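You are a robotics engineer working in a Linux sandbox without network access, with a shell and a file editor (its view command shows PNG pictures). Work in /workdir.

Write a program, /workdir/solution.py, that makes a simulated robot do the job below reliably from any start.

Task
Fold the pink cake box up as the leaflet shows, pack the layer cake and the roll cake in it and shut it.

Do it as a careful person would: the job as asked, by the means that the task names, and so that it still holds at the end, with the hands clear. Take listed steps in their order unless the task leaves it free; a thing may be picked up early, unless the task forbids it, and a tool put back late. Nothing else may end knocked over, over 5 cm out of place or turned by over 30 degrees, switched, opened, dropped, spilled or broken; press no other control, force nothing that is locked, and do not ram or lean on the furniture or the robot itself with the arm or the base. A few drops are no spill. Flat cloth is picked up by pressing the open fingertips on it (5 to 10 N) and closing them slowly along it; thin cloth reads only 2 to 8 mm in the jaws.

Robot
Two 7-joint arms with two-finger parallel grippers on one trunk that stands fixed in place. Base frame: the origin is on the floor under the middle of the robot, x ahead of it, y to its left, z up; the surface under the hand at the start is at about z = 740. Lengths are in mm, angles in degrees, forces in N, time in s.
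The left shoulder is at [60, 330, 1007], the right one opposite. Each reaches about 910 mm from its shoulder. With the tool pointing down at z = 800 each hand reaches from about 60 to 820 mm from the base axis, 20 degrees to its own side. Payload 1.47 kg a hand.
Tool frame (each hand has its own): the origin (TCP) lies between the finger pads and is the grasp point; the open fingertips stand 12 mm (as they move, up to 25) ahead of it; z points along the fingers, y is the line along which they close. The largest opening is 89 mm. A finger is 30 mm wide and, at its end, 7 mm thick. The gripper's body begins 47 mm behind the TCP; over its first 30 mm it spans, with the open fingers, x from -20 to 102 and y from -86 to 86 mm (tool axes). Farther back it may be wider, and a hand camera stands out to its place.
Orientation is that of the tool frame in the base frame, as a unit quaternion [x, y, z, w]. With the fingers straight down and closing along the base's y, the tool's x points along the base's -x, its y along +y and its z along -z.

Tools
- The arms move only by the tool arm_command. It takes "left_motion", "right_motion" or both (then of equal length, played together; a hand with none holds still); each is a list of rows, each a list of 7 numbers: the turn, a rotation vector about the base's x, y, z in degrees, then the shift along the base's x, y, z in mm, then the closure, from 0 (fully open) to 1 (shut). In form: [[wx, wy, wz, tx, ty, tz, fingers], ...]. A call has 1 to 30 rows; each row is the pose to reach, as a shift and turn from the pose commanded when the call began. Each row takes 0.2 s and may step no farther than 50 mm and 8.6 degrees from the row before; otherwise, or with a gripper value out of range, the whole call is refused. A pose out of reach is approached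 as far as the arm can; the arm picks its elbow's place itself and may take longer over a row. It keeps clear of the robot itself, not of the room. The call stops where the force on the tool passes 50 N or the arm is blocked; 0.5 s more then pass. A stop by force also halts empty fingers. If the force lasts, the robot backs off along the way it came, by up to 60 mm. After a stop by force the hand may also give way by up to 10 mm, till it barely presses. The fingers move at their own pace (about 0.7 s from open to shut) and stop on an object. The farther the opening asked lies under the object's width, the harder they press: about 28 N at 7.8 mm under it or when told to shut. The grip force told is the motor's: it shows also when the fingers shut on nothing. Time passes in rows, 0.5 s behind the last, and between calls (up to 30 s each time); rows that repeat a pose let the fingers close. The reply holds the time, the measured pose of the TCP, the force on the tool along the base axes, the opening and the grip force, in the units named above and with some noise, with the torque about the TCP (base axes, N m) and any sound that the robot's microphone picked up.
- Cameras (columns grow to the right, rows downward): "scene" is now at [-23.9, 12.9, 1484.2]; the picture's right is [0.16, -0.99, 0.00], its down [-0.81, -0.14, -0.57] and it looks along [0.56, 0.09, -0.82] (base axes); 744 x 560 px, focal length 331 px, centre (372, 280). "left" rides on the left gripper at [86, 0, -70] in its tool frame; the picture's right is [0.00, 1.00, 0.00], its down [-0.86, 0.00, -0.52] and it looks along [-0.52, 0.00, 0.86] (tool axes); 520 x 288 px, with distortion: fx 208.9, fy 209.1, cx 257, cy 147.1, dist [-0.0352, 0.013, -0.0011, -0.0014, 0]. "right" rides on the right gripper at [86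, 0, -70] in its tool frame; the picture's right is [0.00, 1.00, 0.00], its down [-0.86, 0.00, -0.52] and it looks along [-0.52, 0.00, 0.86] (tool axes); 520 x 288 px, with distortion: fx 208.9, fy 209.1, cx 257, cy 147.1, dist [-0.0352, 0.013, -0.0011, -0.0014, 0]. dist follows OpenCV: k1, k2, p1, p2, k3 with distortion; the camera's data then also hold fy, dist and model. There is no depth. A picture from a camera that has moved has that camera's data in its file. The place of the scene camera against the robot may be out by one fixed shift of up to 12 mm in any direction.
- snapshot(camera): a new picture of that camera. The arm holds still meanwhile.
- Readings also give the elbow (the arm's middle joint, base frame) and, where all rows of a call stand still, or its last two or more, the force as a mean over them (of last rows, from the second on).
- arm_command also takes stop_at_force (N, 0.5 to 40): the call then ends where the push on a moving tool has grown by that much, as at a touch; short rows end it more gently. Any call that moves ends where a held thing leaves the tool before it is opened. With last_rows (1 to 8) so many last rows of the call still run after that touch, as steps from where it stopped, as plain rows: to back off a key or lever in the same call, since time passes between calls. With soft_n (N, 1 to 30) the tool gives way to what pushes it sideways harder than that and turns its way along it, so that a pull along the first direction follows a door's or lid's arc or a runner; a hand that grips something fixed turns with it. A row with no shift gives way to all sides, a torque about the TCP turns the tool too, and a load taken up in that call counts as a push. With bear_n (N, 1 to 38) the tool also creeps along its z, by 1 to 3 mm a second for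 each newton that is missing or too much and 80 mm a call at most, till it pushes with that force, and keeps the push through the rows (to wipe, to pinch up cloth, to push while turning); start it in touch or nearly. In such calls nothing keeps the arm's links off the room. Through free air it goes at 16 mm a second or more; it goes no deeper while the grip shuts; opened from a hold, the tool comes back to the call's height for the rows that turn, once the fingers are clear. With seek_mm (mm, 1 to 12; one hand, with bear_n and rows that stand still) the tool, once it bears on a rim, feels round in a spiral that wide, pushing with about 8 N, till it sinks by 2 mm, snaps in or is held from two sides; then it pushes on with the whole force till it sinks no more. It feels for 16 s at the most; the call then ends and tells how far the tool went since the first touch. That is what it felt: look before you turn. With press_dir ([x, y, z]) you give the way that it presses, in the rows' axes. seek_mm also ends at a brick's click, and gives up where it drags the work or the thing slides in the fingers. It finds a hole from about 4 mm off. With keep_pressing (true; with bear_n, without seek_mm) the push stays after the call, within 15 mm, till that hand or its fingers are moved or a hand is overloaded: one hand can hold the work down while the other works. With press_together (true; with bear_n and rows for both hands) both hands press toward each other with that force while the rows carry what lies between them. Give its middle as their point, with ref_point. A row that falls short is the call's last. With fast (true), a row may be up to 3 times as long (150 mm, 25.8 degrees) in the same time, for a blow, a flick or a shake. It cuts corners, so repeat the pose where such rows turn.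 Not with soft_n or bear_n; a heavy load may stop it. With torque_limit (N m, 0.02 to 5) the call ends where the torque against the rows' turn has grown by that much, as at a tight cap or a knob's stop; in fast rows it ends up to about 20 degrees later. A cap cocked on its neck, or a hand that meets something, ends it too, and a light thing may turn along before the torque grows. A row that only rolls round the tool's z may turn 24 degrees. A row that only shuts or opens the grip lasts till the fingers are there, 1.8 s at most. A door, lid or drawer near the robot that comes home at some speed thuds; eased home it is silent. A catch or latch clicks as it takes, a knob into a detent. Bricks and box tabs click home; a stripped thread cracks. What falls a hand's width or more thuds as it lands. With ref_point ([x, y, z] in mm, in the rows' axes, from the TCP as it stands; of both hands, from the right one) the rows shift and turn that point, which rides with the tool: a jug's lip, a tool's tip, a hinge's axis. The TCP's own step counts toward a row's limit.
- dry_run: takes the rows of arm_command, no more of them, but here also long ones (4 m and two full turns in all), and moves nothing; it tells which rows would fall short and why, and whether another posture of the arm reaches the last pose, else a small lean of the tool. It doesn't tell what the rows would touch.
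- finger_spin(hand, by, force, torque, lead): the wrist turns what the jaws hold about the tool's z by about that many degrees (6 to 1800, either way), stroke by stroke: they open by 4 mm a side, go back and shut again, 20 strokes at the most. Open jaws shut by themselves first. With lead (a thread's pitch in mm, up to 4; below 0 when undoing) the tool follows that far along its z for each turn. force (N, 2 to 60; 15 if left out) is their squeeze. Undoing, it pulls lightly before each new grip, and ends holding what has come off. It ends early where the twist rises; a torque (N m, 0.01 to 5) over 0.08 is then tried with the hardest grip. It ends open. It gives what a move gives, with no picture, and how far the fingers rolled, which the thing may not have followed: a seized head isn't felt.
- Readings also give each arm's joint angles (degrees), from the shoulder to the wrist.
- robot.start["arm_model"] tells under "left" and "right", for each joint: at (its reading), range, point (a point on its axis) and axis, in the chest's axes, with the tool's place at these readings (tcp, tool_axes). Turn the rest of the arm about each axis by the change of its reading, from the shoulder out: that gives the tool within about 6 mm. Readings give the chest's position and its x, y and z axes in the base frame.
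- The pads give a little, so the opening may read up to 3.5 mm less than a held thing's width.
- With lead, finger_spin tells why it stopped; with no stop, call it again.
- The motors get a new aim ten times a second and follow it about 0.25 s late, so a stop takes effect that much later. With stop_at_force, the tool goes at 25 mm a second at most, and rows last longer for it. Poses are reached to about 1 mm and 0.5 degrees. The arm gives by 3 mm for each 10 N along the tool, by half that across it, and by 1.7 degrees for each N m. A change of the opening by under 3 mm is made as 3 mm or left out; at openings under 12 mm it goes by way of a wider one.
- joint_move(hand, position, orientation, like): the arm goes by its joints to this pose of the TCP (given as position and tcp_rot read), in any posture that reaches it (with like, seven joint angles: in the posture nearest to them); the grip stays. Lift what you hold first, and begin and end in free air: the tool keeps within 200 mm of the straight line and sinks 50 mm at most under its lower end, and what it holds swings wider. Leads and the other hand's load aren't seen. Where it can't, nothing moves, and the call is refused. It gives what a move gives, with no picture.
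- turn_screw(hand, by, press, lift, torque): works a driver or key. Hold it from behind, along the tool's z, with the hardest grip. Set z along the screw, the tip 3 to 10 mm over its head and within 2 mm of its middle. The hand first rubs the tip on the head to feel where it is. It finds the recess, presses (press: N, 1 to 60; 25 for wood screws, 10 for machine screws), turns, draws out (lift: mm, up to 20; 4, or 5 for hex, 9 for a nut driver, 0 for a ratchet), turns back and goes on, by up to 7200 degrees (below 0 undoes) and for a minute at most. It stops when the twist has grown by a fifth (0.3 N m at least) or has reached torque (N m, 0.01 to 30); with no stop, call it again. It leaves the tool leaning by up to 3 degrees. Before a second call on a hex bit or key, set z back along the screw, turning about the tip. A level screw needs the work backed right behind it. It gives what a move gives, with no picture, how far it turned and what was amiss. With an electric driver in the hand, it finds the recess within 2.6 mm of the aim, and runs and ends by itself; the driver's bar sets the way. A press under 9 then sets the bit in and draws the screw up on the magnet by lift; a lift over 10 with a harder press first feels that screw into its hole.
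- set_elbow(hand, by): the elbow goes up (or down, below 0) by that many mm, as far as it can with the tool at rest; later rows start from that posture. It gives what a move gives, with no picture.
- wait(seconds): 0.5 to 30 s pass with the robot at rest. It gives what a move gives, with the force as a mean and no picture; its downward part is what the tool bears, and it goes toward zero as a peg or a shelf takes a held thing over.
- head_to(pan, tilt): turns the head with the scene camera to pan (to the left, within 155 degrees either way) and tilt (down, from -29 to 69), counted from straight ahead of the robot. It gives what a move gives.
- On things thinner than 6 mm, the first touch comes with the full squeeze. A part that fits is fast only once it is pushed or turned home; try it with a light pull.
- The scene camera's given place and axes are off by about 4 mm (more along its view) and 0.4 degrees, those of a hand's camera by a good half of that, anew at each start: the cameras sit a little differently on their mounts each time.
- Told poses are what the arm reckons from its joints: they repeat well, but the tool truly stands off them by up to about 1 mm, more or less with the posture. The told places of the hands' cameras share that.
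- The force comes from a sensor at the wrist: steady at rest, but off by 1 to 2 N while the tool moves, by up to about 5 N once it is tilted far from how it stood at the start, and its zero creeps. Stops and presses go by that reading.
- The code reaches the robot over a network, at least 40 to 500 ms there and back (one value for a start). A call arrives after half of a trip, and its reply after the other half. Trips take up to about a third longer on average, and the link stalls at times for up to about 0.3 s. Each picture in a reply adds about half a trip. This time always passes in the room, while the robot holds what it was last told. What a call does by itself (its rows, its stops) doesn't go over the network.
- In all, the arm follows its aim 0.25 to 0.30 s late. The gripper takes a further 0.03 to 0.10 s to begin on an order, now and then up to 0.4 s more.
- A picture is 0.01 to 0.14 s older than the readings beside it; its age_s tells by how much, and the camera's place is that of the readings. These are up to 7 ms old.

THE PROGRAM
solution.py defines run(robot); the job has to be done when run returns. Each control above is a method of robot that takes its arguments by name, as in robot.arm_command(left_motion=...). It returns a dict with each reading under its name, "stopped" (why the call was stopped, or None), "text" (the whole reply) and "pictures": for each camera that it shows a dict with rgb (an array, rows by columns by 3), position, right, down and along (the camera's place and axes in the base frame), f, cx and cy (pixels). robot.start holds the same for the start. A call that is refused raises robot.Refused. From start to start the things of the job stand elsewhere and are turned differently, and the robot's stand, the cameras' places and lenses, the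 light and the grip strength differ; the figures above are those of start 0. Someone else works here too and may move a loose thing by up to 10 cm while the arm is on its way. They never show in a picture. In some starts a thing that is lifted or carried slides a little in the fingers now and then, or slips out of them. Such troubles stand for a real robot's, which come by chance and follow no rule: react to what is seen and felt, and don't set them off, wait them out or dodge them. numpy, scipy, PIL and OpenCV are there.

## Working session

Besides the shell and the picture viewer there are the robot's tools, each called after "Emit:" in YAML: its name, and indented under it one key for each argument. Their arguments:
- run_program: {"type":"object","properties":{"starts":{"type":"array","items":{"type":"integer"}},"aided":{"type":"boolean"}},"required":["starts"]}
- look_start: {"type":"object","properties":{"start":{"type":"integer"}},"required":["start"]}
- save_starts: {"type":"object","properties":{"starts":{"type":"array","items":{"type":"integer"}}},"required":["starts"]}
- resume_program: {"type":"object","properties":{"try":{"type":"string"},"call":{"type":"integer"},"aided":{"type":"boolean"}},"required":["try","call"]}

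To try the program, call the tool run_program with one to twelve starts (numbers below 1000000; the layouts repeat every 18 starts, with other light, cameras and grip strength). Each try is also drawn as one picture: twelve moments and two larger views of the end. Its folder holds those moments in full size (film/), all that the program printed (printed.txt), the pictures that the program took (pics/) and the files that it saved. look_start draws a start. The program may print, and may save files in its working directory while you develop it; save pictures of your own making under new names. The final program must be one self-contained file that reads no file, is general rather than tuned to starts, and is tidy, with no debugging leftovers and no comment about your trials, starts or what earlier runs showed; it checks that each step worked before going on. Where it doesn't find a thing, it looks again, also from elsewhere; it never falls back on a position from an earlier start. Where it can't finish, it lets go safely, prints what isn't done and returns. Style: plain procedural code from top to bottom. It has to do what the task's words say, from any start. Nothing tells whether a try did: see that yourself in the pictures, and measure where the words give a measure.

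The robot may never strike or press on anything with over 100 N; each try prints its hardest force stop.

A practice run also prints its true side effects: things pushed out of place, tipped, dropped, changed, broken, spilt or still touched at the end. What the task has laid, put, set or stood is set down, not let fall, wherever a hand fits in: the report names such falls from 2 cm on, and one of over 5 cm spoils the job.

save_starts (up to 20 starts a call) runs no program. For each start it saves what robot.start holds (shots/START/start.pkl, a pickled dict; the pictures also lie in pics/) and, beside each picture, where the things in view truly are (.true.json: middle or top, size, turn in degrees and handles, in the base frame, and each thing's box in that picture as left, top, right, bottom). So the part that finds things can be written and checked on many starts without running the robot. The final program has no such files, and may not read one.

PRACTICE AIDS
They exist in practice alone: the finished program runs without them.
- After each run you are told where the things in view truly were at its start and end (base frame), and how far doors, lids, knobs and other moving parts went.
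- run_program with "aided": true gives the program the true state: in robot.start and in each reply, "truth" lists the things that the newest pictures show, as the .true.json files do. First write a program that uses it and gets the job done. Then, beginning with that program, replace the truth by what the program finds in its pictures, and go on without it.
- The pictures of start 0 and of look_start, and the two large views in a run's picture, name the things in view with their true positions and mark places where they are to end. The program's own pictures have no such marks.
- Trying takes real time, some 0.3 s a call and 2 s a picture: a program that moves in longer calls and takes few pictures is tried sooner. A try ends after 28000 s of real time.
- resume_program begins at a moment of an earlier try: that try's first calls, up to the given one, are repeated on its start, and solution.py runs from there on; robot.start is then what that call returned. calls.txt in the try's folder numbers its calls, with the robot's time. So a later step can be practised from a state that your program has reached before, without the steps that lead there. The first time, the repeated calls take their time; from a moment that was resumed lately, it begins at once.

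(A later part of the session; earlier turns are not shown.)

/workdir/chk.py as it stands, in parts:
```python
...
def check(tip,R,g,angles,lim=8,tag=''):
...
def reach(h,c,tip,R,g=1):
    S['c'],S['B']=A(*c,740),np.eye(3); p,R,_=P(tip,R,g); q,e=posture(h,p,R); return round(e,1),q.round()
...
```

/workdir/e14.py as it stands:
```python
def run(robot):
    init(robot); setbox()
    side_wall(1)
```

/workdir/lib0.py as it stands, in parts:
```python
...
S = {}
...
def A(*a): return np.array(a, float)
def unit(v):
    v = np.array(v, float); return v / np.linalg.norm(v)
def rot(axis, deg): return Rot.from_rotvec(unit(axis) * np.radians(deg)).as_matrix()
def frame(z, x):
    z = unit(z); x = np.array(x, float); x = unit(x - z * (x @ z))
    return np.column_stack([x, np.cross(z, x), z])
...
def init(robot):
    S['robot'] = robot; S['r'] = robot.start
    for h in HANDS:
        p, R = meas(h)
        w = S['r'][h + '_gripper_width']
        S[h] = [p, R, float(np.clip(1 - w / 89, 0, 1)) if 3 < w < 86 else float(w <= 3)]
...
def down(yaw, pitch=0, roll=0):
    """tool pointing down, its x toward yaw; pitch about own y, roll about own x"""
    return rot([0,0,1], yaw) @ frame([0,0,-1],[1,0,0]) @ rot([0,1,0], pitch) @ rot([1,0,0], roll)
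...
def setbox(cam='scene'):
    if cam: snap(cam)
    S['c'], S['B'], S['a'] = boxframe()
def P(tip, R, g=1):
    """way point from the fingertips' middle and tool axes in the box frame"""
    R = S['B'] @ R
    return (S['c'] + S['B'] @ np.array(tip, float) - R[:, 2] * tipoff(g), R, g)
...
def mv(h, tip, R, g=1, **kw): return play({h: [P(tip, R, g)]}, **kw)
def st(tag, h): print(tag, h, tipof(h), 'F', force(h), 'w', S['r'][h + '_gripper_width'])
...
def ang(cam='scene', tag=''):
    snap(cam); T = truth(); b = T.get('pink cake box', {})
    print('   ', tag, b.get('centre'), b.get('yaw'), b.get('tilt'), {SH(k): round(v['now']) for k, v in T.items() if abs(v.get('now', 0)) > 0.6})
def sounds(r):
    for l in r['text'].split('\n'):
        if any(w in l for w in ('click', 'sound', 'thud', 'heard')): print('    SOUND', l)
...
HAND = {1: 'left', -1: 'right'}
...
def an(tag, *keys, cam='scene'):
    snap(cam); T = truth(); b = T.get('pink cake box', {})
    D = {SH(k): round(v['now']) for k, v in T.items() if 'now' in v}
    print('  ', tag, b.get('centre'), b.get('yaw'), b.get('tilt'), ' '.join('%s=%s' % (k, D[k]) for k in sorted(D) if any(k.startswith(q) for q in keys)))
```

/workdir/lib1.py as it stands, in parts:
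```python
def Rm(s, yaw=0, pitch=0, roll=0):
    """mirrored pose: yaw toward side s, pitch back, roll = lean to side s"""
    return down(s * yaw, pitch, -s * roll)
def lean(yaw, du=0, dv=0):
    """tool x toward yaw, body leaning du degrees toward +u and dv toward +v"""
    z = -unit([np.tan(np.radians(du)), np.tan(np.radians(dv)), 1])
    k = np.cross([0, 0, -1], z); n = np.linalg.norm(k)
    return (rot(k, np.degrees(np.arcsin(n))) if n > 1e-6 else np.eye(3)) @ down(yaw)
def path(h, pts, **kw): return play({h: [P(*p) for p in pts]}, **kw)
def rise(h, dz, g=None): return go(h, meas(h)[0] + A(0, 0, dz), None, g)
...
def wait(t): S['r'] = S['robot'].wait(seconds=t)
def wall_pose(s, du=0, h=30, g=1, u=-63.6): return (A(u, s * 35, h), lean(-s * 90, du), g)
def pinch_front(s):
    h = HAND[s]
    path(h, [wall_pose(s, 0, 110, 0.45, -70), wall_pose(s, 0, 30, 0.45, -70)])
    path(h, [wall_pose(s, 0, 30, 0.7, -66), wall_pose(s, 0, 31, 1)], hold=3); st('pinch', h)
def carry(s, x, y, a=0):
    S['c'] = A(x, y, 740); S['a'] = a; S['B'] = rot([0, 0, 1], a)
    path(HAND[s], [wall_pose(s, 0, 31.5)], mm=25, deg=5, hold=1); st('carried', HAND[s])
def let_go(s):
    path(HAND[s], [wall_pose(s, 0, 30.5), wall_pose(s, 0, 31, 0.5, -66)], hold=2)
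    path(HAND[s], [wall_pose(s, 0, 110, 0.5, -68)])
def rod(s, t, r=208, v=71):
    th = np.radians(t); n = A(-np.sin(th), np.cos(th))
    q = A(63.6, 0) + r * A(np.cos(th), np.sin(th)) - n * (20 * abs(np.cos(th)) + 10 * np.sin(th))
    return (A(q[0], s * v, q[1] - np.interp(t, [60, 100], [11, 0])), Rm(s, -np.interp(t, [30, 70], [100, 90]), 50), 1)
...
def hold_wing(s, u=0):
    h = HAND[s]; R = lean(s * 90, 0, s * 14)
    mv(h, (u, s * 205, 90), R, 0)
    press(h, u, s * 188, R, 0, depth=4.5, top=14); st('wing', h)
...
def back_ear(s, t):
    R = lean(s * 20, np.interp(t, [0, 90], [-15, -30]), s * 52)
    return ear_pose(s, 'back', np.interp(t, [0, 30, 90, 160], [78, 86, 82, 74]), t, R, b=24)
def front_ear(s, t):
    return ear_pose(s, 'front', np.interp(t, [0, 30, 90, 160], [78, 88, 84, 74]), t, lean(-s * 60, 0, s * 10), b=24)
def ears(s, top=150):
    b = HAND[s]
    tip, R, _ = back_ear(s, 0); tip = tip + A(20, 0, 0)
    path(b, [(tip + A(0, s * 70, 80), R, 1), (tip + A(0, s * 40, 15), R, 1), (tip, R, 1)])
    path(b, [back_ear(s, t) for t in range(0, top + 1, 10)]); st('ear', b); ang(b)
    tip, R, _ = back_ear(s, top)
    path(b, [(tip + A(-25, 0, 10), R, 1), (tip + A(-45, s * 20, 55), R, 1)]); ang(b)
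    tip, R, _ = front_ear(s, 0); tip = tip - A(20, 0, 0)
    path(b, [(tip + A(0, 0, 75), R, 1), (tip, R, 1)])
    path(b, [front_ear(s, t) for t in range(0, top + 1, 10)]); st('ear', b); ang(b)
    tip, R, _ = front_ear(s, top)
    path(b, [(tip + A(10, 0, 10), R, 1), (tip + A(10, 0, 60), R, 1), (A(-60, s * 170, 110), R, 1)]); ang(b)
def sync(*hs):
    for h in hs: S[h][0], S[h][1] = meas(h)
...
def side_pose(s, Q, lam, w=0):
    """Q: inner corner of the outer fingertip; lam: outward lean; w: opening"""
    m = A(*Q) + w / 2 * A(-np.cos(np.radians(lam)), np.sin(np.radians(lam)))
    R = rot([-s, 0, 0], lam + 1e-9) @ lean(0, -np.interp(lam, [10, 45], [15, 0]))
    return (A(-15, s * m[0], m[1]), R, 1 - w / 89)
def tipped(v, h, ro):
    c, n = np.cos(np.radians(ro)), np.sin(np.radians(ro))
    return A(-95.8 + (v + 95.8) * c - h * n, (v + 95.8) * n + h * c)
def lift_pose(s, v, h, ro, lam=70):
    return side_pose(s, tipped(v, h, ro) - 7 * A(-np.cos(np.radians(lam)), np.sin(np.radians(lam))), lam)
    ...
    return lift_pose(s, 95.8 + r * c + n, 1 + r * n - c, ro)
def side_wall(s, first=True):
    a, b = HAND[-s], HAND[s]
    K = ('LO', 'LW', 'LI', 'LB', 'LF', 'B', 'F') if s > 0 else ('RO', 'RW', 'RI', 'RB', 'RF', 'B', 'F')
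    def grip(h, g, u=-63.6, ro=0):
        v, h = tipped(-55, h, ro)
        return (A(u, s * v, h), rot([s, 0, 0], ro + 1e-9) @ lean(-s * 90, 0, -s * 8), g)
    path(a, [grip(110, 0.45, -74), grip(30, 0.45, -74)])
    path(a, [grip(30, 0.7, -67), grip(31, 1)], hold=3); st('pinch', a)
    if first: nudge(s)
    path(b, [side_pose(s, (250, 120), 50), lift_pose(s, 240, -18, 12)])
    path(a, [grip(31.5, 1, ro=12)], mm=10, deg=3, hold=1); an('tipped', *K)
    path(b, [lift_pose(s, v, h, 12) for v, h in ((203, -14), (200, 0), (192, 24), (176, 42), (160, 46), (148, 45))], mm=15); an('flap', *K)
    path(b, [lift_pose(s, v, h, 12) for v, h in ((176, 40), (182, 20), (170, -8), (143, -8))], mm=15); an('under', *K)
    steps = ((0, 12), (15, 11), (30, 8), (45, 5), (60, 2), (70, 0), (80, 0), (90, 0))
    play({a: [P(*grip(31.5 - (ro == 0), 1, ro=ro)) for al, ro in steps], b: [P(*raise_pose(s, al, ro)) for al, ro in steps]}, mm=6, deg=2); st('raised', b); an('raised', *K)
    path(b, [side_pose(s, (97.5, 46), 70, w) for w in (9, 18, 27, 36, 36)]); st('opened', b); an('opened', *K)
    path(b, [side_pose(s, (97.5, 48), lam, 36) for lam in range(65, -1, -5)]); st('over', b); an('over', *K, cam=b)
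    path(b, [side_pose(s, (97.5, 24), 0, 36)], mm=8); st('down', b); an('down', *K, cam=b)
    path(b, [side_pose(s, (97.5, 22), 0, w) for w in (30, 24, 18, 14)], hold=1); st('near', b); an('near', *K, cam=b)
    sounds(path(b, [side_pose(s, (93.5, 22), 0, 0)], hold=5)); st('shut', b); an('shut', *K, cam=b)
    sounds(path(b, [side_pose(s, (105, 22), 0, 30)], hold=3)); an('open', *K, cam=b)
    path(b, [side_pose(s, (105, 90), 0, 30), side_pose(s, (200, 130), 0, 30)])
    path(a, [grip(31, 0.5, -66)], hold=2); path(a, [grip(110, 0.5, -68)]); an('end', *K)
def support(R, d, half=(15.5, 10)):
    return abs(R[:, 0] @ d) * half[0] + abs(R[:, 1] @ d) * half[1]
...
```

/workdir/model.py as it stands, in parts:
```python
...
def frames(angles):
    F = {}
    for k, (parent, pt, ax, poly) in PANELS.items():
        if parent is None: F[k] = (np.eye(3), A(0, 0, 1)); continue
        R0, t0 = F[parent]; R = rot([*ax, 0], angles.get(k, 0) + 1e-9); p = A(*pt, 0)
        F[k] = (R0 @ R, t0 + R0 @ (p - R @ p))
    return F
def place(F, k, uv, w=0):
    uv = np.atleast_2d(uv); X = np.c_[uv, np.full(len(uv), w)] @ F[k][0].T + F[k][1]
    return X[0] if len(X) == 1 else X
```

Emit:
resume_program:
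  try: "runs/026_start1"
  call: 94
  aided: true

```text
start 1: the program ran to its end; ended at 253 s after 31 calls; force stops 0; side effects: none; picture: runs/031_start1/film.png
truly, at the start (base frame, mm): pink cake box middle [550.0, -13.0, 741.0], turned -92.0 degrees; layer cake middle [731.0, 365.0, 769.0], turned -19.0 degrees; pink cake box inside top [554.0, -13.0, 742.0], turned -92.0 degrees; roll cake middle [679.0, -310.0, 769.0], turned -159.0 degrees
truly, at the end (base frame, mm): pink cake box middle [473.0, 0.0, 741.0], turned -89.0 degrees; pink cake box inside top [477.0, 0.0, 742.0], turned -89.0 degrees; roll cake middle [679.0, -310.0, 769.0], turned -159.0 degrees; pink cake box left inner wall middle [471.0, 117.0, 813.0], turned to 50.7 degrees (shut 90.0, open 0.0); pink cake box right front ear middle [437.0, -99.0, 770.0], turned to 79.6 degrees (shut 90.0, open 0.0); pink cake box left wall top middle [471.0, 134.0, 788.0], turned to 26.4 degrees (shut 90.0, open 0.0); pink cake box front wall middle [407.0, -1.0, 770.0], turned to 86.4 degrees (shut 90.0, open 0.0); pink cake box left lid wing middle [563.0, 111.0, 860.0], turned to 0.1 degrees (shut 90.0, open 0.0); pink cake box left outer wall middle [471.0, 115.0, 763.0], turned to 49.6 degrees (shut 90.0, open 0.0); pink cake box left front ear middle [434.0, 95.0, 770.0], turned to 84.7 degrees (shut 90.0, open 0.0); pink cake box right back ear middle [518.0, -101.0, 774.0], turned to 73.8 degrees (shut 90.0, open 0.0); pink cake box left back ear middle [514.0, 101.0, 774.0], turned to 76.4 degrees (shut 90.0, open 0.0); pink cake box right outer wall middle [475.0, -125.0, 741.0], turned to 0.6 degrees (shut 90.0, open 0.0); pink cake box right lid wing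 middle [567.0, -108.0, 860.0], turned to 0.1 degrees (shut 90.0, open 0.0); pink cake box lid middle [564.0, 1.0, 858.0], turned to 0.3 degrees (shut 90.0, open 0.0); pink cake box right wall top middle [475.0, -156.0, 742.0], turned to 0.9 degrees (shut 90.0, open 0.0)
truly, parts that move: pink cake box left inner wall turns from 90 (shut) to 0 (open) degrees: 0.1 at the start, 0.1 to 93.7 on the way, 50.7 at the end; pink cake box right front ear turns from 90 (shut) to 0 (open) degrees: 79.9 at the start, 79.6 to 79.9 on the way, 79.6 at the end; pink cake box left wall top turns from 90 (shut) to 0 (open) degrees: -0.1 at the start, -0.1 to 76.7 on the way, 26.4 at the end; pink cake box right inner wall turns from 90 (shut) to 0 (open) degrees: 0.1 at the start, 0.1 to 0.7 on the way, 0.6 at the end; pink cake box left lid wing turns from 90 (shut) to 0 (open) degrees: 0.1 at the start, 0.1 to 0.1 on the way, 0.1 at the end; pink cake box right wall top turns from 90 (shut) to 0 (open) degrees: -0.1 at the start, -0.1 to 1.2 on the way, 0.9 at the end; pink cake box left front ear turns from 90 (shut) to 0 (open) degrees: 77.1 at the start, 76.9 to 91.6 on the way, 84.7 at the end; pink cake box left outer wall turns from 90 (shut) to 0 (open) degrees: 0 at the start, 0 to 90.5 on the way, 49.6 at the end
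pinch right [-64.8 -55.3  31.5] F [0.1 0.4 0.3] w 1.9
   nudged [472.0, 0.0, 741.0] -89.0 0 B_wall=81
   tipped [473.0, -3.0, 762.0] -89.0 12 B_wall=79 F_wall=90 LF_ear=77 LI_wall=0 LO_wall=0 LW_top=0
   flap [473.0, -4.0, 762.0] -89.0 12 F_wall=90 LB_ear=73 LF_ear=77 LI_wall=11 LO_wall=10 LW_top=77
   under [473.0, -2.0, 762.0] -89.0 12 B_wall=79 F_wall=90 LB_ear=73 LF_ear=77 LI_wall=2 LO_wall=2 LW_top=38
raised left [-15.1  99.2  41.3] F [-0.2  0.9  0.8] w 0.0
   raised [473.0, 0.0, 742.0] -89.0 0 B_wall=72 F_wall=91 LB_ear=89 LF_ear=90 LI_wall=1 LO_wall=87 LW_top=36
opened left [-15.4  91.5  62.8] F [0.1 0.4 0.2] w 36.0
   opened [473.0, 0.0, 742.0] -89.0 0 B_wall=73 F_wall=90 LB_ear=88 LF_ear=89 LI_wall=1 LO_wall=87 LW_top=38
over left [-11.7  76.8  55.4] F [ 2.6  2.3 11.2] w 40.3
   over [474.0, -2.0, 741.0] -90.0 0 B_wall=76 F_wall=90 LB_ear=96 LF_ear=92 LI_wall=85 LO_wall=90 LW_top=15
down left [-9.6 79.7 34.5] F [ 2.6  7.9 14.7] w 43.2
   down [473.0, -2.0, 741.0] -90.0 0 B_wall=76 F_wall=90 LB_ear=95 LF_ear=90 LI_wall=88 LO_wall=90 LW_top=16
near left [-12.4  87.8  27.8] F [2.8 1.3 8. ] w 33.3
   near [473.0, -1.0, 741.0] -89.0 0 B_wall=77 F_wall=90 LB_ear=89 LF_ear=90 LI_wall=81 LO_wall=89 LW_top=28
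shut left [-12.2  88.6  28.5] F [ 1.  -1.5  9.4] w 33.3
   shut [473.0, -1.0, 741.0] -89.0 0 B_wall=77 F_wall=90 LB_ear=89 LF_ear=90 LI_wall=81 LO_wall=88 LW_top=29
   stopped: stopped in row 3 (left hand): the held thing left the tool; the commanded pose is now the measured one
   open [473.0, 0.0, 741.0] -89.0 0 B_wall=77 F_wall=90 LB_ear=92 LF_ear=90 LI_wall=74 LO_wall=90 LW_top=33
   end [473.0, 0.0, 741.0] -89.0 0 B_wall=76 F_wall=86 LB_ear=76 LF_ear=85 LI_wall=51 LO_wall=50 LW_top=26
```

```bash
cd /workdir && python3 - <<'E'
s=open('lib1.py').read()
a=s.index('def side_wall('); b=s.index("    path(b, [lift_pose(s, v, h, 12) for v, h in ((203")
s=s[:a]+'''def clamp_pose(s, h, w, v=93.4, ro=0):
    """jaws astride the ears or the wall of side s"""
    v, h = tipped(-v, h + 8.9, ro)
    return (A(14, -s * v, h), rot([-s, 0, 0], ro + 1e-9) @ lean(0, -35), 1 - w / 89)
def side_wall(s, first=True):
    a, b = HAND[-s], HAND[s]
    K = ('LO', 'LW', 'LI', 'LB', 'LF', 'B', 'F') if s > 0 else ('RO', 'RW', 'RI', 'RB', 'RF', 'B', 'F')
    grip = lambda h, ro: clamp_pose(-s, h, 0, ro=ro)
    tip, R, g = clamp_pose(-s, 4, 44, 101)
    path(a, [(tip + A(-15, 0, 90), R, g), (tip + A(0, 0, 4), R, g)])
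    if first:
        path(a, [(tip - A(0, 0, 4), R, g)], mm=3); st('astride', a)
        path(b, [((0, s * 220, 170), Rm(s, -60, 30), 1), rod(s, 58, v=200), rod(s, 58)] + [rod(s, t) for t in (65, 75, 85, 90, 95)]); an('upright', *K)
    path(a, [clamp_pose(-s, 1.5, 30, 97), clamp_pose(-s, 2.5, 16, 94), clamp_pose(-s, 3, 0)], hold=3); st('clamp', a)
    if first:
        path(b, [rod(s, 80), rod(s, 70), rod(s, 70, v=200), ((0, s * 240, 150), Rm(s, -30, 30), 1)]); an('held', *K)
    path(b, [side_pose(s, (250, 120), 50), lift_pose(s, 240, -18, 12)])
    path(a, [grip(3.5, 12)], mm=10, deg=3, hold=1); an('tipped', *K)
'''+s[b:]
s=s.replace("P(*grip(31.5 - (ro == 0), 1, ro=ro))","P(*grip(3.5 - (ro == 0), ro))")
s=s.replace("path(a, [grip(31, 0.5, -66)], hold=2); path(a, [grip(110, 0.5, -68)]); an('end', *K)","path(a, [clamp_pose(-s, 8, 44, 97)], hold=2); path(a, [(tip + A(-15, 0, 90), R, g)]); an('end', *K)")
s=s.replace("lean(0, -np.interp(lam, [10, 45], [15, 0]))","lean(0, -np.interp(lam, [40, 65], [25, 0]))")
open('lib1.py','w').write(s)
E
cat > tmp/c1.py <<'E'
exec(open('/workdir/chk.py').read())
s=1
W=dict(back=90,front=87,Lbear=88,Lfear=88,Rbear=90,Rfear=90,lid=5)
for q in (clamp_pose(-1,4,44,101),clamp_pose(-1,3,0),clamp_pose(-1,3,0,ro=0)): check(*q,W,lim=6); print(reach('right',(380,0),*q)[1])
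for lam,th in ((70,30),(55,45),(45,55),(20,80),(0,105)):
    q=side_pose(s,(97.5,48),lam,36); check(*q,dict(W,lid=0,Louter=90,Ltop=min(th,90),Linner=max(0,th-90)),tag=str(lam),lim=5); print('    ',reach('left',(380,0),*q)[1])
q=side_pose(s,(97.5,22),0,14); check(*q,dict(W,lid=0,Louter=90,Ltop=90,Linner=80),lim=5)
E
python3 tmp/c1.py; cat lib0.py model.py lib1.py e14.py > solution.py
```

```text
 [  14. -101.   13.] finger-table 4; finger-base 2; finger-Router 2; knuckle-Rfear -0; body-Rfear -1; cam-lid 5; cam-Rwing 5
[ 67.  21.  -2. 152.  74. -32. -11.]
 [ 14. -93.  12.] finger-table 3; finger-base 1; finger-Rfear -1; finger-Rbear -1; finger-Router 1; knuckle-Rfear -1; body-Rfear -1; cam-lid 6; cam-Rwing 6
[  39.    7.    0.  150. -103.   22.  138.]
 [ 14. -93.  12.] finger-table 3; finger-base 1; finger-Rfear -1; finger-Rbear -1; finger-Router 1; knuckle-Rfear -1; body-Rfear -1; cam-lid 6; cam-Rwing 6
[  39.    7.    0.  150. -103.   22.  138.]
70 [-15.  91.  65.] finger-Lfear 1; finger-Lbear 4; finger-Louter 1; finger-Linner 1
     [ -1.  14.   3. 151.  86.  70. -74.]
55 [-15.  87.  63.] finger-Lfear -0; finger-Louter -1; finger-Linner -1
     [ 17.  -2.  -0. 160. 102.  48. -71.]
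45 [-15.  85.  61.] finger-Lfear -1; finger-Louter -1; finger-Linner -1
     [ 29.  -8.   2. 161. 125.  29. -80.]
20 [-15.  81.  54.] finger-Lfear -0; finger-Louter -1; finger-Ltop 4; finger-Linner -1
     [ 45.  -3.   0. 170.  14. -19.  35.]
0 [-15.  80.  48.] finger-Lfear 1; finger-Louter 1; finger-Ltop 1; finger-Linner -1
     [ 39.  -3.   2. 155. -61.  18.  98.]
 [-15.  90.  22.] finger-Lfear 1; finger-Lbear 4; finger-Louter 1; finger-Ltop 1; finger-Linner -1; knuckle-Lfear -0; knuckle-Louter -1; knuckle-Ltop -1; knuckle-Linner 2
```

```bash
cd /workdir && python3 - <<'E'
s=open('lib1.py').read()
s=s.replace("v, h = tipped(-v, h + 8.9, ro)","v, h = tipped(-v, h + 2.2, ro)")
s=s.replace("return (A(14, -s * v, h), rot([-s, 0, 0], ro + 1e-9) @ lean(0, -35), 1 - w / 89)","return (A(4, -s * v, h), rot([-s, 0, 0], ro + 1e-9) @ lean(-s * 180, -8), 1 - w / 89)")
s=s.replace("lean(0, -np.interp(lam, [40, 65], [25, 0]))","lean(0, -np.interp(lam, [40, 65], [10, 0]))").replace("return (A(-15, s * m[0], m[1]), R, 1 - w / 89)","return (A(-32, s * m[0], m[1]), R, 1 - w / 89)")
s=s.replace("    path(a, [(tip + A(-15, 0, 90), R, g), (tip + A(0, 0, 4), R, g)])","    path(a, [(tip + A(-70, -s * 20, 120), down(s * 90), g), (tip + A(-40, 0, 100), R, g), (tip + A(-8, 0, 60), R, g), (tip + A(0, 0, 4), R, g)])")
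s=s.replace("path(a, [(tip + A(-15, 0, 90), R, g)]); an('end', *K)","path(a, [(tip + A(-8, 0, 60), R, g), (tip + A(-40, 0, 100), R, g), (tip + A(-70, -s * 20, 120), down(s * 90), g)]); an('end', *K)")
open('lib1.py','w').write(s)
E
python3 tmp/c1.py; cat lib0.py model.py lib1.py e14.py > solution.py
```

```text
 [   4. -101.    6.] finger-table 4; finger-base 2; finger-Router 2; knuckle-Rfear 3
[  34.    7.    2.  150.  -16.   17. -129.]
 [  4. -93.   5.] finger-table 3; finger-base 1; finger-Rfear -1; finger-Rbear -1; finger-Router 1; knuckle-Rfear -1; knuckle-Rbear -1
[  35.    8.    2.  149.  -17.   18. -128.]
 [  4. -93.   5.] finger-table 3; finger-base 1; finger-Rfear -1; finger-Rbear -1; finger-Router 1; knuckle-Rfear -1; knuckle-Rbear -1
[  35.    8.    2.  149.  -17.   18. -128.]
70 [-32.  91.  65.] finger-Lfear 1; finger-Louter 1; finger-Linner 1
     [ -0.  12.   2. 154.  87.  70. -76.]
55 [-32.  87.  63.] finger-Lfear 2; finger-Louter -0; finger-Linner -1
     [ 15.  -2.  -0. 159.  93.  51. -65.]
45 [-32.  85.  61.] finger-Lfear 1; finger-Louter -1; finger-Linner -1
     [ 27.  -8.  -1. 161.  98.  35. -59.]
20 [-32.  81.  54.] finger-Lfear 2; finger-Louter -0; finger-Ltop 4; finger-Linner -1
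     [ 51.  -8.  -6. 162.  48.   8.  -0.]
0 [-32.  80.  48.] finger-Lfear 1; finger-Louter 1; finger-Ltop 1; finger-Linner -1
     [ 41.  -4.   1. 153. -16.  24.  58.]
 [-32.  90.  22.] finger-Lfear 1; finger-Louter 1; finger-Ltop 1; finger-Linner -1; knuckle-Lfear 2; knuckle-Louter -0; knuckle-Ltop -0; knuckle-Linner 5
```

Emit:
resume_program:
  try: "runs/026_start1"
  call: 94
  aided: true

```text
start 1: the program ran to its end; ended at 261 s after 33 calls; force stops 0; side effects: cake box left inner is still touched; picture: runs/032_start1/film.png
truly, at the start (base frame, mm): pink cake box middle [550.0, -13.0, 741.0], turned -92.0 degrees; layer cake middle [731.0, 365.0, 769.0], turned -19.0 degrees; pink cake box inside top [554.0, -13.0, 742.0], turned -92.0 degrees; roll cake middle [679.0, -310.0, 769.0], turned -159.0 degrees
truly, at the end (base frame, mm): pink cake box middle [472.0, -1.0, 741.0], turned -89.0 degrees; layer cake middle [731.0, 365.0, 769.0], turned -19.0 degrees; pink cake box inside top [476.0, -1.0, 742.0], turned -89.0 degrees; roll cake middle [679.0, -310.0, 769.0], turned -159.0 degrees; pink cake box left inner wall middle [470.0, 104.0, 809.0], turned to 54.8 degrees (shut 90.0, open 0.0); pink cake box left wall top middle [469.0, 128.0, 791.0], turned to 37.5 degrees (shut 90.0, open 0.0); pink cake box left outer wall middle [470.0, 111.0, 765.0], turned to 54.4 degrees (shut 90.0, open 0.0); pink cake box left back ear middle [511.0, 97.0, 773.0], turned to 80.9 degrees (shut 90.0, open 0.0); pink cake box right front ear middle [430.0, -101.0, 775.0], turned to 79.9 degrees (shut 90.0, open 0.0); pink cake box left lid wing middle [553.0, 109.0, 862.0], turned to 10.6 degrees (shut 90.0, open 0.0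); pink cake box front wall middle [401.0, -3.0, 768.0], turned to 73.1 degrees (shut 90.0, open 0.0); pink cake box right lid wing middle [562.0, -109.0, 862.0], turned to 0.1 degrees (shut 90.0, open 0.0); pink cake box right back ear middle [516.0, -102.0, 773.0], turned to 74.2 degrees (shut 90.0, open 0.0); pink cake box right outer wall middle [475.0, -126.0, 744.0], turned to 6.2 degrees (shut 90.0, open 0.0); pink cake box right wall top middle [476.0, -157.0, 748.0], turned to 0.7 degrees (shut 90.0, open 0.0); pink cake box right inner wall middle [477.0, -188.0, 751.0], turned to 0.2 degrees (shut 90.0, open 0.0)
truly, parts that move: pink cake box left inner wall turns from 90 (shut) to 0 (open) degrees: 0.1 at the start, 0.1 to 88.9 on the way, 54.8 at the end; pink cake box right front ear turns from 90 (shut) to 0 (open) degrees: 79.9 at the start, 79.9 to 102 on the way, 79.9 at the end; pink cake box left wall top turns from 90 (shut) to 0 (open) degrees: -0.1 at the start, -0.1 to 85 on the way, 37.5 at the end; pink cake box right inner wall turns from 90 (shut) to 0 (open) degrees: 0.1 at the start, 0.1 to 0.4 on the way, 0.2 at the end; pink cake box left lid wing turns from 90 (shut) to 0 (open) degrees: 0.1 at the start, 0.1 to 10.6 on the way, 10.6 at the end; pink cake box right wall top turns from 90 (shut) to 0 (open) degrees: -0.1 at the start, -0.1 to 1 on the way, 0.7 at the end; pink cake box left front ear turns from 90 (shut) to 0 (open) degrees: 77.1 at the start, 76.4 to 104.1 on the way, 77.1 at the end; pink cake box left outer wall turns from 90 (shut) to 0 (open) degrees: 0 at the start, 0 to 89.9 on the way, 54.4 at the end
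astride right [   3.9 -101.     4.1] F [ 0.1 -0.1  3. ] w 43.5
   upright [474.0, 0.0, 741.0] -89.0 0 B_wall=92 F_wall=74 LB_ear=73 LF_ear=77
clamp right [  3.5 -93.3   5.5] F [-0.1  0.   0. ] w 1.9
   held [476.0, 0.0, 742.0] -89.0 0 B_wall=91 F_wall=74 LF_ear=77 LI_wall=0 LW_top=0
   tipped [475.0, -2.0, 761.0] -89.0 12 B_wall=91 F_wall=74 LF_ear=77 LI_wall=0 LO_wall=0 LW_top=0
   flap [475.0, -3.0, 761.0] -89.0 12 B_wall=91 F_wall=74 LB_ear=73 LF_ear=77 LI_wall=12 LO_wall=2 LW_top=85
   under [475.0, -2.0, 761.0] -89.0 12 B_wall=91 F_wall=74 LB_ear=73 LF_ear=77 LI_wall=1 LO_wall=1 LW_top=41
raised left [-32.2 104.3  39.4] F [-1.7  8.1 -4.3] w 0.0
   raised [472.0, -8.0, 763.0] -86.0 13 B_wall=90 F_wall=73 LB_ear=73 LF_ear=76 LI_wall=4 LO_wall=8 LW_top=58
opened left [-33.   95.1  60.8] F [-1.4  7.  -4. ] w 35.5
   opened [472.0, -12.0, 776.0] -86.0 22 B_wall=88 F_wall=73 LB_ear=74 LF_ear=76 LI_wall=1 LO_wall=15 LW_top=45
over left [-30.4  76.3  52.9] F [ 0.8 -0.5  6.5] w 38.7
   over [466.0, -8.0, 741.0] -85.0 0 B_wall=89 LB_ear=89 LF_ear=100 LI_wall=12 LO_wall=87 LW_top=60
down left [-28.5  74.9  32.7] F [ 1.3 -0.9 12.1] w 41.9
   down [466.0, -8.0, 741.0] -85.0 0 B_wall=89 F_wall=71 LB_ear=90 LF_ear=104 LI_wall=58 LO_wall=90 LW_top=28
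near left [-28.7  82.1  32.3] F [-0.5 -5.7 14.5] w 36.8
   near [466.0, -6.0, 741.0] -85.0 0 B_wall=89 F_wall=71 LB_ear=89 LF_ear=95 LI_wall=82 LO_wall=86 LW_top=9
shut left [-27.8  86.9  32.7] F [ 0.7 -9.5 28.4] w 36.8
   shut [466.0, -3.0, 741.0] -85.0 0 B_wall=89 LB_ear=89 LF_ear=93 LI_wall=86 LO_wall=85 LW_top=7
   open [466.0, -3.0, 741.0] -85.0 0 B_wall=89 F_wall=73 LB_ear=89 LF_ear=98 LI_wall=89 LO_wall=87 LW_top=5
   stopped: stopped in row 3 (left hand): the held thing left the tool; the commanded pose is now the measured one
   end [472.0, -1.0, 741.0] -89.0 0 F_wall=73 LB_ear=81 LF_ear=77 LI_wall=55 LO_wall=54 LW_top=38
```

```bash
cd /workdir && python3 - <<'E'
s=open('lib1.py').read()
s=s.replace("def ears(s, top=150):","def ears(s, top=170):")
s=s.replace("range(0, top + 1, 10)]); st('ear', b); ang(b)","range(0, top + 1, 10)]); wait(10); st('ear', b); an('ear', 'LB', 'RB', 'LF', 'RF', 'B', 'F', cam=b)")
s=s.replace("[0, 30, 90, 160], [78, 86, 82, 74]","[0, 30, 90, 160], [78, 86, 80, 70]")
s=s.replace("path(b, [(tip + A(-25, 0, 10), R, 1), (tip + A(-45, s * 20, 55), R, 1)]); ang(b)","path(b, [(tip + A(-35, 0, 10), R, 1), (tip + A(-60, s * 20, 55), R, 1)])")
s=s.replace("path(b, [(tip + A(10, 0, 10), R, 1), (tip + A(10, 0, 60), R, 1), (A(-60, s * 170, 110), R, 1)]); ang(b)","path(b, [(tip + A(25, 0, 10), R, 1), (tip + A(25, 0, 60), R, 1), (A(-60, s * 170, 110), R, 1)]); an('ears', 'LB', 'RB', 'LF', 'RF', 'B', 'F')")
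s=s.replace("clamp_pose(-s, 4, 44, 101)","clamp_pose(-s, 4, 36, 94)").replace("clamp_pose(-s, 1.5, 30, 97), clamp_pose(-s, 2.5, 16, 94)","clamp_pose(-s, 1.5, 26), clamp_pose(-s, 2.5, 16)")
s=s.replace("wall_pose(s, 0, 110, 0.45, -70), wall_pose(s, 0, 30, 0.45, -70)","wall_pose(s, 0, 110, 0.45, -73), wall_pose(s, 0, 30, 0.45, -73)")
open('lib1.py','w').write(s)
E
cat > e14.py <<'E'
def run(robot):
    init(robot); setbox()
    S['left'][2] = 1; S['right'][2] = 0
    ears(1)
    rise('right', 110); sync('right'); mv('left', (-20, 190, 130), down(0), 0); setbox()
    hold_wing(1); mv('right', (20, -260, 130), down(0), 1); ears(-1)
    rise('left', 110); sync('left'); mv('left', (-20, 230, 130), down(0), 1); mv('right', (-60, -200, 140), down(0), 0.45); setbox()
    pinch_front(-1); carry(-1, 471, 0); let_go(-1); setbox()
    side_wall(1)
E
cat lib0.py model.py lib1.py e14.py > solution.py
```

```text
(no output)
```

Emit:
resume_program:
  try: "runs/025_start1"
  call: 60
  aided: true

```text
start 1: the program ran to its end; ended at 309 s after 73 calls; force stops 0; side effects: none; picture: runs/033_start1/film.png
truly, at the start (base frame, mm): pink cake box middle [550.0, -13.0, 741.0], turned -92.0 degrees; layer cake middle [731.0, 365.0, 769.0], turned -19.0 degrees; pink cake box inside top [554.0, -13.0, 742.0], turned -92.0 degrees; roll cake middle [679.0, -310.0, 769.0], turned -159.0 degrees
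truly, at the end (base frame, mm): pink cake box middle [472.0, 0.0, 741.0], turned -90.0 degrees; pink cake box inside top [476.0, 0.0, 742.0], turned -90.0 degrees; roll cake middle [679.0, -310.0, 769.0], turned -159.0 degrees; pink cake box right front ear middle [435.0, -93.0, 770.0], turned to 90.2 degrees (shut 90.0, open 0.0); pink cake box left lid wing middle [535.0, 109.0, 864.0], turned to -1.3 degrees (shut 90.0, open 0.0); pink cake box right lid wing middle [534.0, -110.0, 864.0], turned to 0.1 degrees (shut 90.0, open 0.0); pink cake box left wall top middle [472.0, 94.0, 799.0], turned to 80.7 degrees (shut 90.0, open 0.0); pink cake box left outer wall middle [472.0, 96.0, 770.0], turned to 89.6 degrees (shut 90.0, open 0.0); pink cake box left inner wall middle [472.0, 91.0, 771.0], turned to 98.5 degrees (shut 90.0, open 0.0); pink cake box right back ear middle [506.0, -93.0, 768.0], turned to 90.1 degrees (shut 90.0, open 0.0); pink cake box right outer wall middle [472.0, -125.0, 741.0], turned to 0.7 degrees (shut 90.0, open 0.0); pink cake box front wall middle [407.0, 0.0, 770.0], turned to 86.6 degrees (shut 90.0, open 0.0); pink cake box right wall top middle [472.0, -156.0, 742.0], turned to 0.8 degrees (shut 90.0, open 0.0); pink cake box lid middle [534.0, 0.0, 861.0], turned to -1.4 degrees (shut 90.0, open 0.0); pink cake box right inner wall middle [472.0, -187.0, 743.0], turned to 0.6 degrees (shut 90.0, open 0.0); pink cake box tuck flap middle [534.0, 0.0, 950.0], turned to 1.2 degrees (shut 90.0, open 0.0)
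truly, parts that move: pink cake box right inner wall turns from 90 (shut) to 0 (open) degrees: 0.1 at the start, 0.1 to 0.6 on the way, 0.6 at the end; pink cake box right wall top turns from 90 (shut) to 0 (open) degrees: -0.1 at the start, -0.1 to 1.1 on the way, 0.8 at the end; pink cake box right outer wall turns from 90 (shut) to 0 (open) degrees: -0 at the start, -0 to 10.9 on the way, 0.7 at the end; pink cake box right front ear turns from 90 (shut) to 0 (open) degrees: 0 at the start, 0 to 167.6 on the way, 90.2 at the end; pink cake box right back ear turns from 90 (shut) to 0 (open) degrees: -1.1 at the start, -1.1 to 165.5 on the way, 90.1 at the end; pink cake box left lid wing turns from 90 (shut) to 0 (open) degrees: 0.1 at the start, -2.6 to 0.1 on the way, -1.3 at the end; pink cake box right lid wing turns from 90 (shut) to 0 (open) degrees: 0.1 at the start, 0.1 to 0.1 on the way, 0.1 at the end; pink cake box back wall turns from 90 (shut) to 0 (open) degrees: 80.7 at the start, 62.2 to 91.6 on the way, 91.3 at the end
ar=0 RB_ear=-1 RF_ear=0
ear left [-48.4  57.   30. ] F [0.6 0.1 0.6] w 0.0
   ear [471.0, 0.0, 741.0] -90.0 0 B_wall=62 F_wall=74 LB_ear=97 LF_ear=163 RB_ear=-1 RF_ear=0
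   ears [471.0, 0.0, 741.0] -90.0 0 F_wall=74 LB_ear=97 LF_ear=97 RB_ear=-1 RF_ear=0
wing left [  0.3 188.5   5.1] F [-3.1  0.8 10. ] w 89.3
ear right [ 53.1 -56.1  30.6] F [0.2 1.  0.7] w 0.0
   ear [471.0, -1.0, 741.0] -90.0 0 B_wall=64 LB_ear=97 LF_ear=97 RB_ear=165 RF_ear=0
ear right [-48.2 -56.6  30.3] F [ 0.7 -0.1  0.6] w 0.0
   ear [473.0, -1.0, 741.0] -90.0 0 B_wall=64 F_wall=73 LB_ear=97 LF_ear=97 RB_ear=98 RF_ear=167
   ears [473.0, -1.0, 741.0] -90.0 0 LB_ear=97 LF_ear=97 RB_ear=98 RF_ear=99
pinch right [-62.8 -34.8  31.2] F [0.3 0.  0.2] w 1.9
carried right [-62.8 -34.7  32. ] F [ 0.2 -0.2  0.2] w 1.9
astride right [  5.  -93.4   4.2] F [-0.4 -1.   3.8] w 36.0
   upright [472.0, 0.0, 741.0] -90.0 0 B_wall=92 F_wall=87 LB_ear=97 LF_ear=97
clamp right [  4.6 -93.8   5. ] F [0.1 0.  0.1] w 1.9
   held [471.0, -1.0, 741.0] -90.0 0 B_wall=92 F_wall=87 LB_ear=97 LF_ear=97 LI_wall=0
   tipped [472.0, -3.0, 761.0] -90.0 12 B_wall=92 F_wall=87 LF_ear=97 LI_wall=0 LO_wall=0 LW_top=0
   flap [471.0, -4.0, 762.0] -89.0 12 B_wall=92 F_wall=87 LB_ear=97 LF_ear=97 LI_wall=4 LO_wall=38 LW_top=5
   under [472.0, -9.0, 757.0] -90.0 10 B_wall=92 F_wall=87 LB_ear=97 LF_ear=97 LI_wall=17 LO_wall=5 LW_top=17
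raised left [-31.   98.9  41.1] F [0.2 1.5 0.5] w 0.0
   raised [470.0, -2.0, 741.0] -89.0 0 B_wall=92 F_wall=87 LB_ear=97 LF_ear=97 LI_wall=4 LO_wall=85 LW_top=3
opened left [-31.2  91.5  63.1] F [0.1 1.7 0.1] w 36.5
   opened [470.0, -2.0, 742.0] -89.0 0 B_wall=92 LB_ear=97 LF_ear=97 LI_wall=9 LO_wall=91 LW_top=10
over left [-31.3  78.6  49.4] F [ 0.  -0.1  3.4] w 36.5
   over [469.0, -2.0, 741.0] -89.0 0 B_wall=91 F_wall=86 LF_ear=96 LI_wall=23 LO_wall=91 LW_top=92
down left [-31.3  78.9  24.1] F [ 0.3 -0.7  1.8] w 36.5
   down [470.0, -1.0, 741.0] -89.0 0 B_wall=91 F_wall=87 LF_ear=92 LI_wall=40 LO_wall=90 LW_top=103
near left [-30.9  89.7  22. ] F [ 2.2 -2.2  0.6] w 17.3
   near [470.0, 2.0, 741.0] -90.0 0 B_wall=91 F_wall=86 LF_ear=90 LI_wall=69 LO_wall=89 LW_top=96
shut left [-30.8  93.1  23. ] F [ 2.3 -1.7  2.5] w 6.7
   shut [471.0, 0.0, 741.0] -89.0 0 B_wall=91 F_wall=87 LF_ear=90 LI_wall=107 LO_wall=90 LW_top=74
   open [472.0, 0.0, 741.0] -90.0 0 B_wall=91 F_wall=87 LF_ear=90 LI_wall=99 LO_wall=90 LW_top=80
   end [472.0, 0.0, 741.0] -90.0 0 F_wall=87 LI_wall=98 LO_wall=90 LW_top=81
```

```bash
cd /workdir
python3 - <<'E'
s=open('lib1.py').read()
s=s.replace("(160, 46), (148, 45))","(160, 47), (138, 45))").replace("((176, 40), (182, 20), (170, -8), (143, -8))","((172, 40), (178, 18), (168, -8), (143, -8))")
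s=s.replace("(65, 75, 85, 90, 95)]); an('upright'","(65, 75, 85, 89, 92)]); an('upright'").replace("[40, 65], [10, 0]","[40, 65], [13, 0]")
s=s.replace("grip = lambda h, ro: clamp_pose(-s, h, 0, ro=ro)","up = 0 if first else 20\n    grip = lambda h, ro: clamp_pose(-s, h + up, 0, ro=ro)")
s=s.replace("tip, R, g = clamp_pose(-s, 4, 36, 94)","tip, R, g = clamp_pose(-s, 4 + up, 36, 94)")
s=s.replace("clamp_pose(-s, 1.5, 26), clamp_pose(-s, 2.5, 16), clamp_pose(-s, 3, 0)","clamp_pose(-s, 1.5 + up, 26), clamp_pose(-s, 2.5 + up, 16), clamp_pose(-s, 3 + up, 0)")
s=s.replace("clamp_pose(-s, 8, 44, 97)","clamp_pose(-s, 8 + up, 40, 94)")
s=s.replace("path(b, [side_pose(s, (97.5, 22), 0, w) for w in (30, 24, 18, 14)], hold=1)","sounds(path(b, [side_pose(s, (97.5, 22), 0, w) for w in (30, 24, 18, 14)], hold=1))")
s+='''def tuck_pose(s, t, g=1, out=0):
    F = frames({'back': 90, 'tuck': t}); Q = F['tuck'][0]
    z = -unit(Q[:, 0] * 0.2 + A(0, s, 0))
    return (place(F, 'tuck', A(245.7 + 27, s * 66)) - z * out, frame(z, Q[:, 0]), g)
def tuck(s):
    b = HAND[s]
    path(b, [((20, s * 240, 240), Rm(s, -80, 40), 0.5), tuck_pose(s, 0, 0.5, 60), tuck_pose(s, 0, 0.5)])
    path(b, [tuck_pose(s, 0)], hold=3); st('tuck', b)
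    path(b, [tuck_pose(s, t) for t in range(5, 101, 5)]); st('tuck', b); an('tuck', 'T', 'lid', 'B', 'LL', 'RL')
    path(b, [tuck_pose(s, t) for t in range(95, 59, -5)])
    path(b, [tuck_pose(s, 60, 0.6)], hold=2)
    path(b, [tuck_pose(s, 60, 0.6, 90), ((20, s * 240, 240), Rm(s, -60, 40), 1)]); an('tuck', 'T', 'lid', 'B', 'LL', 'RL')
def wing_pose(s, t):
    R = lean(s * 20, np.interp(t, [0, 90], [-15, -30]), s * 52); name = ('L' if s > 0 else 'R') + 'wing'
    F = frames({'back': 90, 'lid': np.interp(t, [0, 20, 90, 160], [0, 8, 0, -6]), name: t}); n = F[name][0][:, 2]
    return (place(F, name, A(163, s * (87.5 + 32))) - n * (1 + support(R, n)), R, 1)
def lid_wing(s, top=170):
    b = HAND[s]
    tip, R, _ = wing_pose(s, 0); tip = tip + A(20, 0, 0)
    path(b, [(tip + A(0, s * 80, 40), R, 1), (tip, R, 1)])
    path(b, [wing_pose(s, t) for t in range(0, top + 1, 10)]); wait(10); st('wing', b); an('wing', 'T', 'lid', 'B', 'LL', 'RL')
    tip, R, _ = wing_pose(s, top)
    path(b, [(tip + A(-35, 0, 0), R, 1), (tip + A(-65, s * 15, 5), R, 1), (A(-30, s * 200, 140), R, 1), (A(-30, s * 200, 140), down(0), 1)]); an('wing', 'T', 'lid', 'B', 'LL', 'RL')
'''
open('lib1.py','w').write(s)
E
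cat > tmp/c1.py <<'E'
exec(open('/workdir/chk.py').read())
s=1
W=dict(back=90,front=88,Lbear=90,Lfear=90,Rbear=90,Rfear=90,Louter=90,Router=90,Ltop=90,Rtop=90,Linner=90,Rinner=90)
for t in (0,30,60,90,100):
    q=tuck_pose(s,t); check(*q,dict(W,tuck=t),tag=str(t),lim=6); print('    ',reach('left',(380,0),*q)[1])
for t in (0,30,60,90,120,150,170):
    q=wing_pose(s,t); check(*q,dict(W,tuck=55,Lwing=t,lid=np.interp(t, [0, 20, 90, 160], [0, 8, 0, -6])),tag=str(t),lim=6); print('    ',reach('left',(380,0),*q)[1])
E
python3 tmp/c1.py; grep -n "" runs/033_start1/calls.txt | tail -36 | head -8
```

```text
0 [ 64.  66. 210.] finger-tuck -1
     [  6.  35.  -9. 123. -94. -85.  23.]
30 [ 50.  66. 206.] finger-tuck -1
     [  95.  -75.  -90.  154.   19.   15. -136.]
60 [ 40.  66. 197.] finger-tuck -1
     [  2.   1.   0. 152.  98.  80. 147.]
90 [ 37.  66. 183.] finger-tuck -1
     [ -1.   7.   2. 153. 101.  86. 109.]
100 [ 37.  66. 178.] finger-tuck -1
     [ -2.  11.   2. 152. 101.  88.  97.]
0 [ 82. 120. 100.] finger-Lwing -1; knuckle-Lwing 0; body-Lwing 6
     [  7.   3.   1. 144.  82.  49. -40.]
30 [ 57. 123. 100.] finger-Lwing 0
     [ 10.  -3.  -0. 151.  88.  46. -46.]
60 [ 42. 118.  99.] finger-Lwing 1
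     [ 13.  -6.  -1. 156.  96.  43. -51.]
90 [ 32. 100. 100.] finger-Lwing 2
     [ 19.  -9.  -0. 158. 108.  39. -58.]
120 [ 33.  79. 102.] finger-Lwing 2
     [ 23.  -7.   0. 156. 112.  36. -59.]
150 [ 39.  67. 103.] finger-Lwing 1
     [ 25.  -5.   0. 154. 113.  35. -59.]
170 [ 47.  59. 102.] finger-lid 5; finger-Lwing 1
     [ 26.  -4.   0. 152. 114.  35. -59.]
98:98 254.7 s arm_command
99:99 256.1 s arm_command
100:100 257.2 s arm_command
101:101 257.3 s snapshot
102:102 262.0 s arm_command
103:103 263.2 s arm_command
104:104 268.9 s arm_command
105:105 269.0 s snapshot
```

```bash
cd /workdir && python3 - <<'E'
s=open('lib1.py').read()
s=s.replace("frame(z, Q[:, 0]), g)","frame(z, -Q[:, 0]), g)")
s=s.replace("[((20, s * 240, 240), Rm(s, -80, 40), 0.5), tuck_pose(s, 0, 0.5, 60)","[((20, s * 220, 220), lean(0, 0, s * 70), 0.5), tuck_pose(s, 0, 0.5, 130), tuck_pose(s, 0, 0.5, 60)")
s=s.replace("[tuck_pose(s, 60, 0.6, 90), ((20, s * 240, 240), Rm(s, -60, 40), 1)]","[tuck_pose(s, 60, 0.6, 110), ((40, s * 220, 190), lean(0, 0, s * 60), 1)]")
s=s.replace("R = lean(s * 20, np.interp(t, [0, 90], [-15, -30]), s * 52); name","R = lean(s * 20, np.interp(t, [0, 90], [0, -30]), s * 52); name")
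open('lib1.py','w').write(s)
E
python3 tmp/c1.py | head -14; cat > e14.py <<'E'
def run(robot):
    init(robot); setbox()
    side_wall(1)
    mv('right', (-40, -200, 140), down(0), 1); setbox()
    side_wall(-1, False)
    mv('left', (-60, 150, 140), down(-45), 0.45); setbox()
    pinch_front(1); tuck(-1); lid_wing(-1); let_go(1); mv('left', (-40, 200, 140), down(0), 1); setbox()
    pinch_front(-1); lid_wing(1); let_go(-1); mv('right', (-40, -200, 140), down(0), 1); setbox()
E
cat lib0.py model.py lib1.py e14.py > solution.py
```

```text
0 [ 64.  66. 210.] finger-tuck -1
     [  1.   4.   1. 140.  85.  80.  37.]
30 [ 50.  66. 206.] finger-tuck -1
     [  2.  -0.  -0. 147.  91.  77.   3.]
60 [ 40.  66. 197.] finger-tuck -1
     [  2.   1.   0. 152.  98.  80. -33.]
90 [ 37.  66. 183.] finger-tuck -1
     [ -1.   7.   1. 153. 101.  86. -71.]
100 [ 37.  66. 178.] finger-tuck -1; body-Lwing 5
     [ -2.  11.   2. 152. 101.  88. -83.]
0 [ 83. 120. 100.] finger-Lwing -0; knuckle-Lwing 5
     [  3.   8.   2. 137.  69.  57. -27.]
30 [ 56. 123. 100.] finger-Lwing 0
     [  7.   1.   0. 147.  78.  51. -36.]
```

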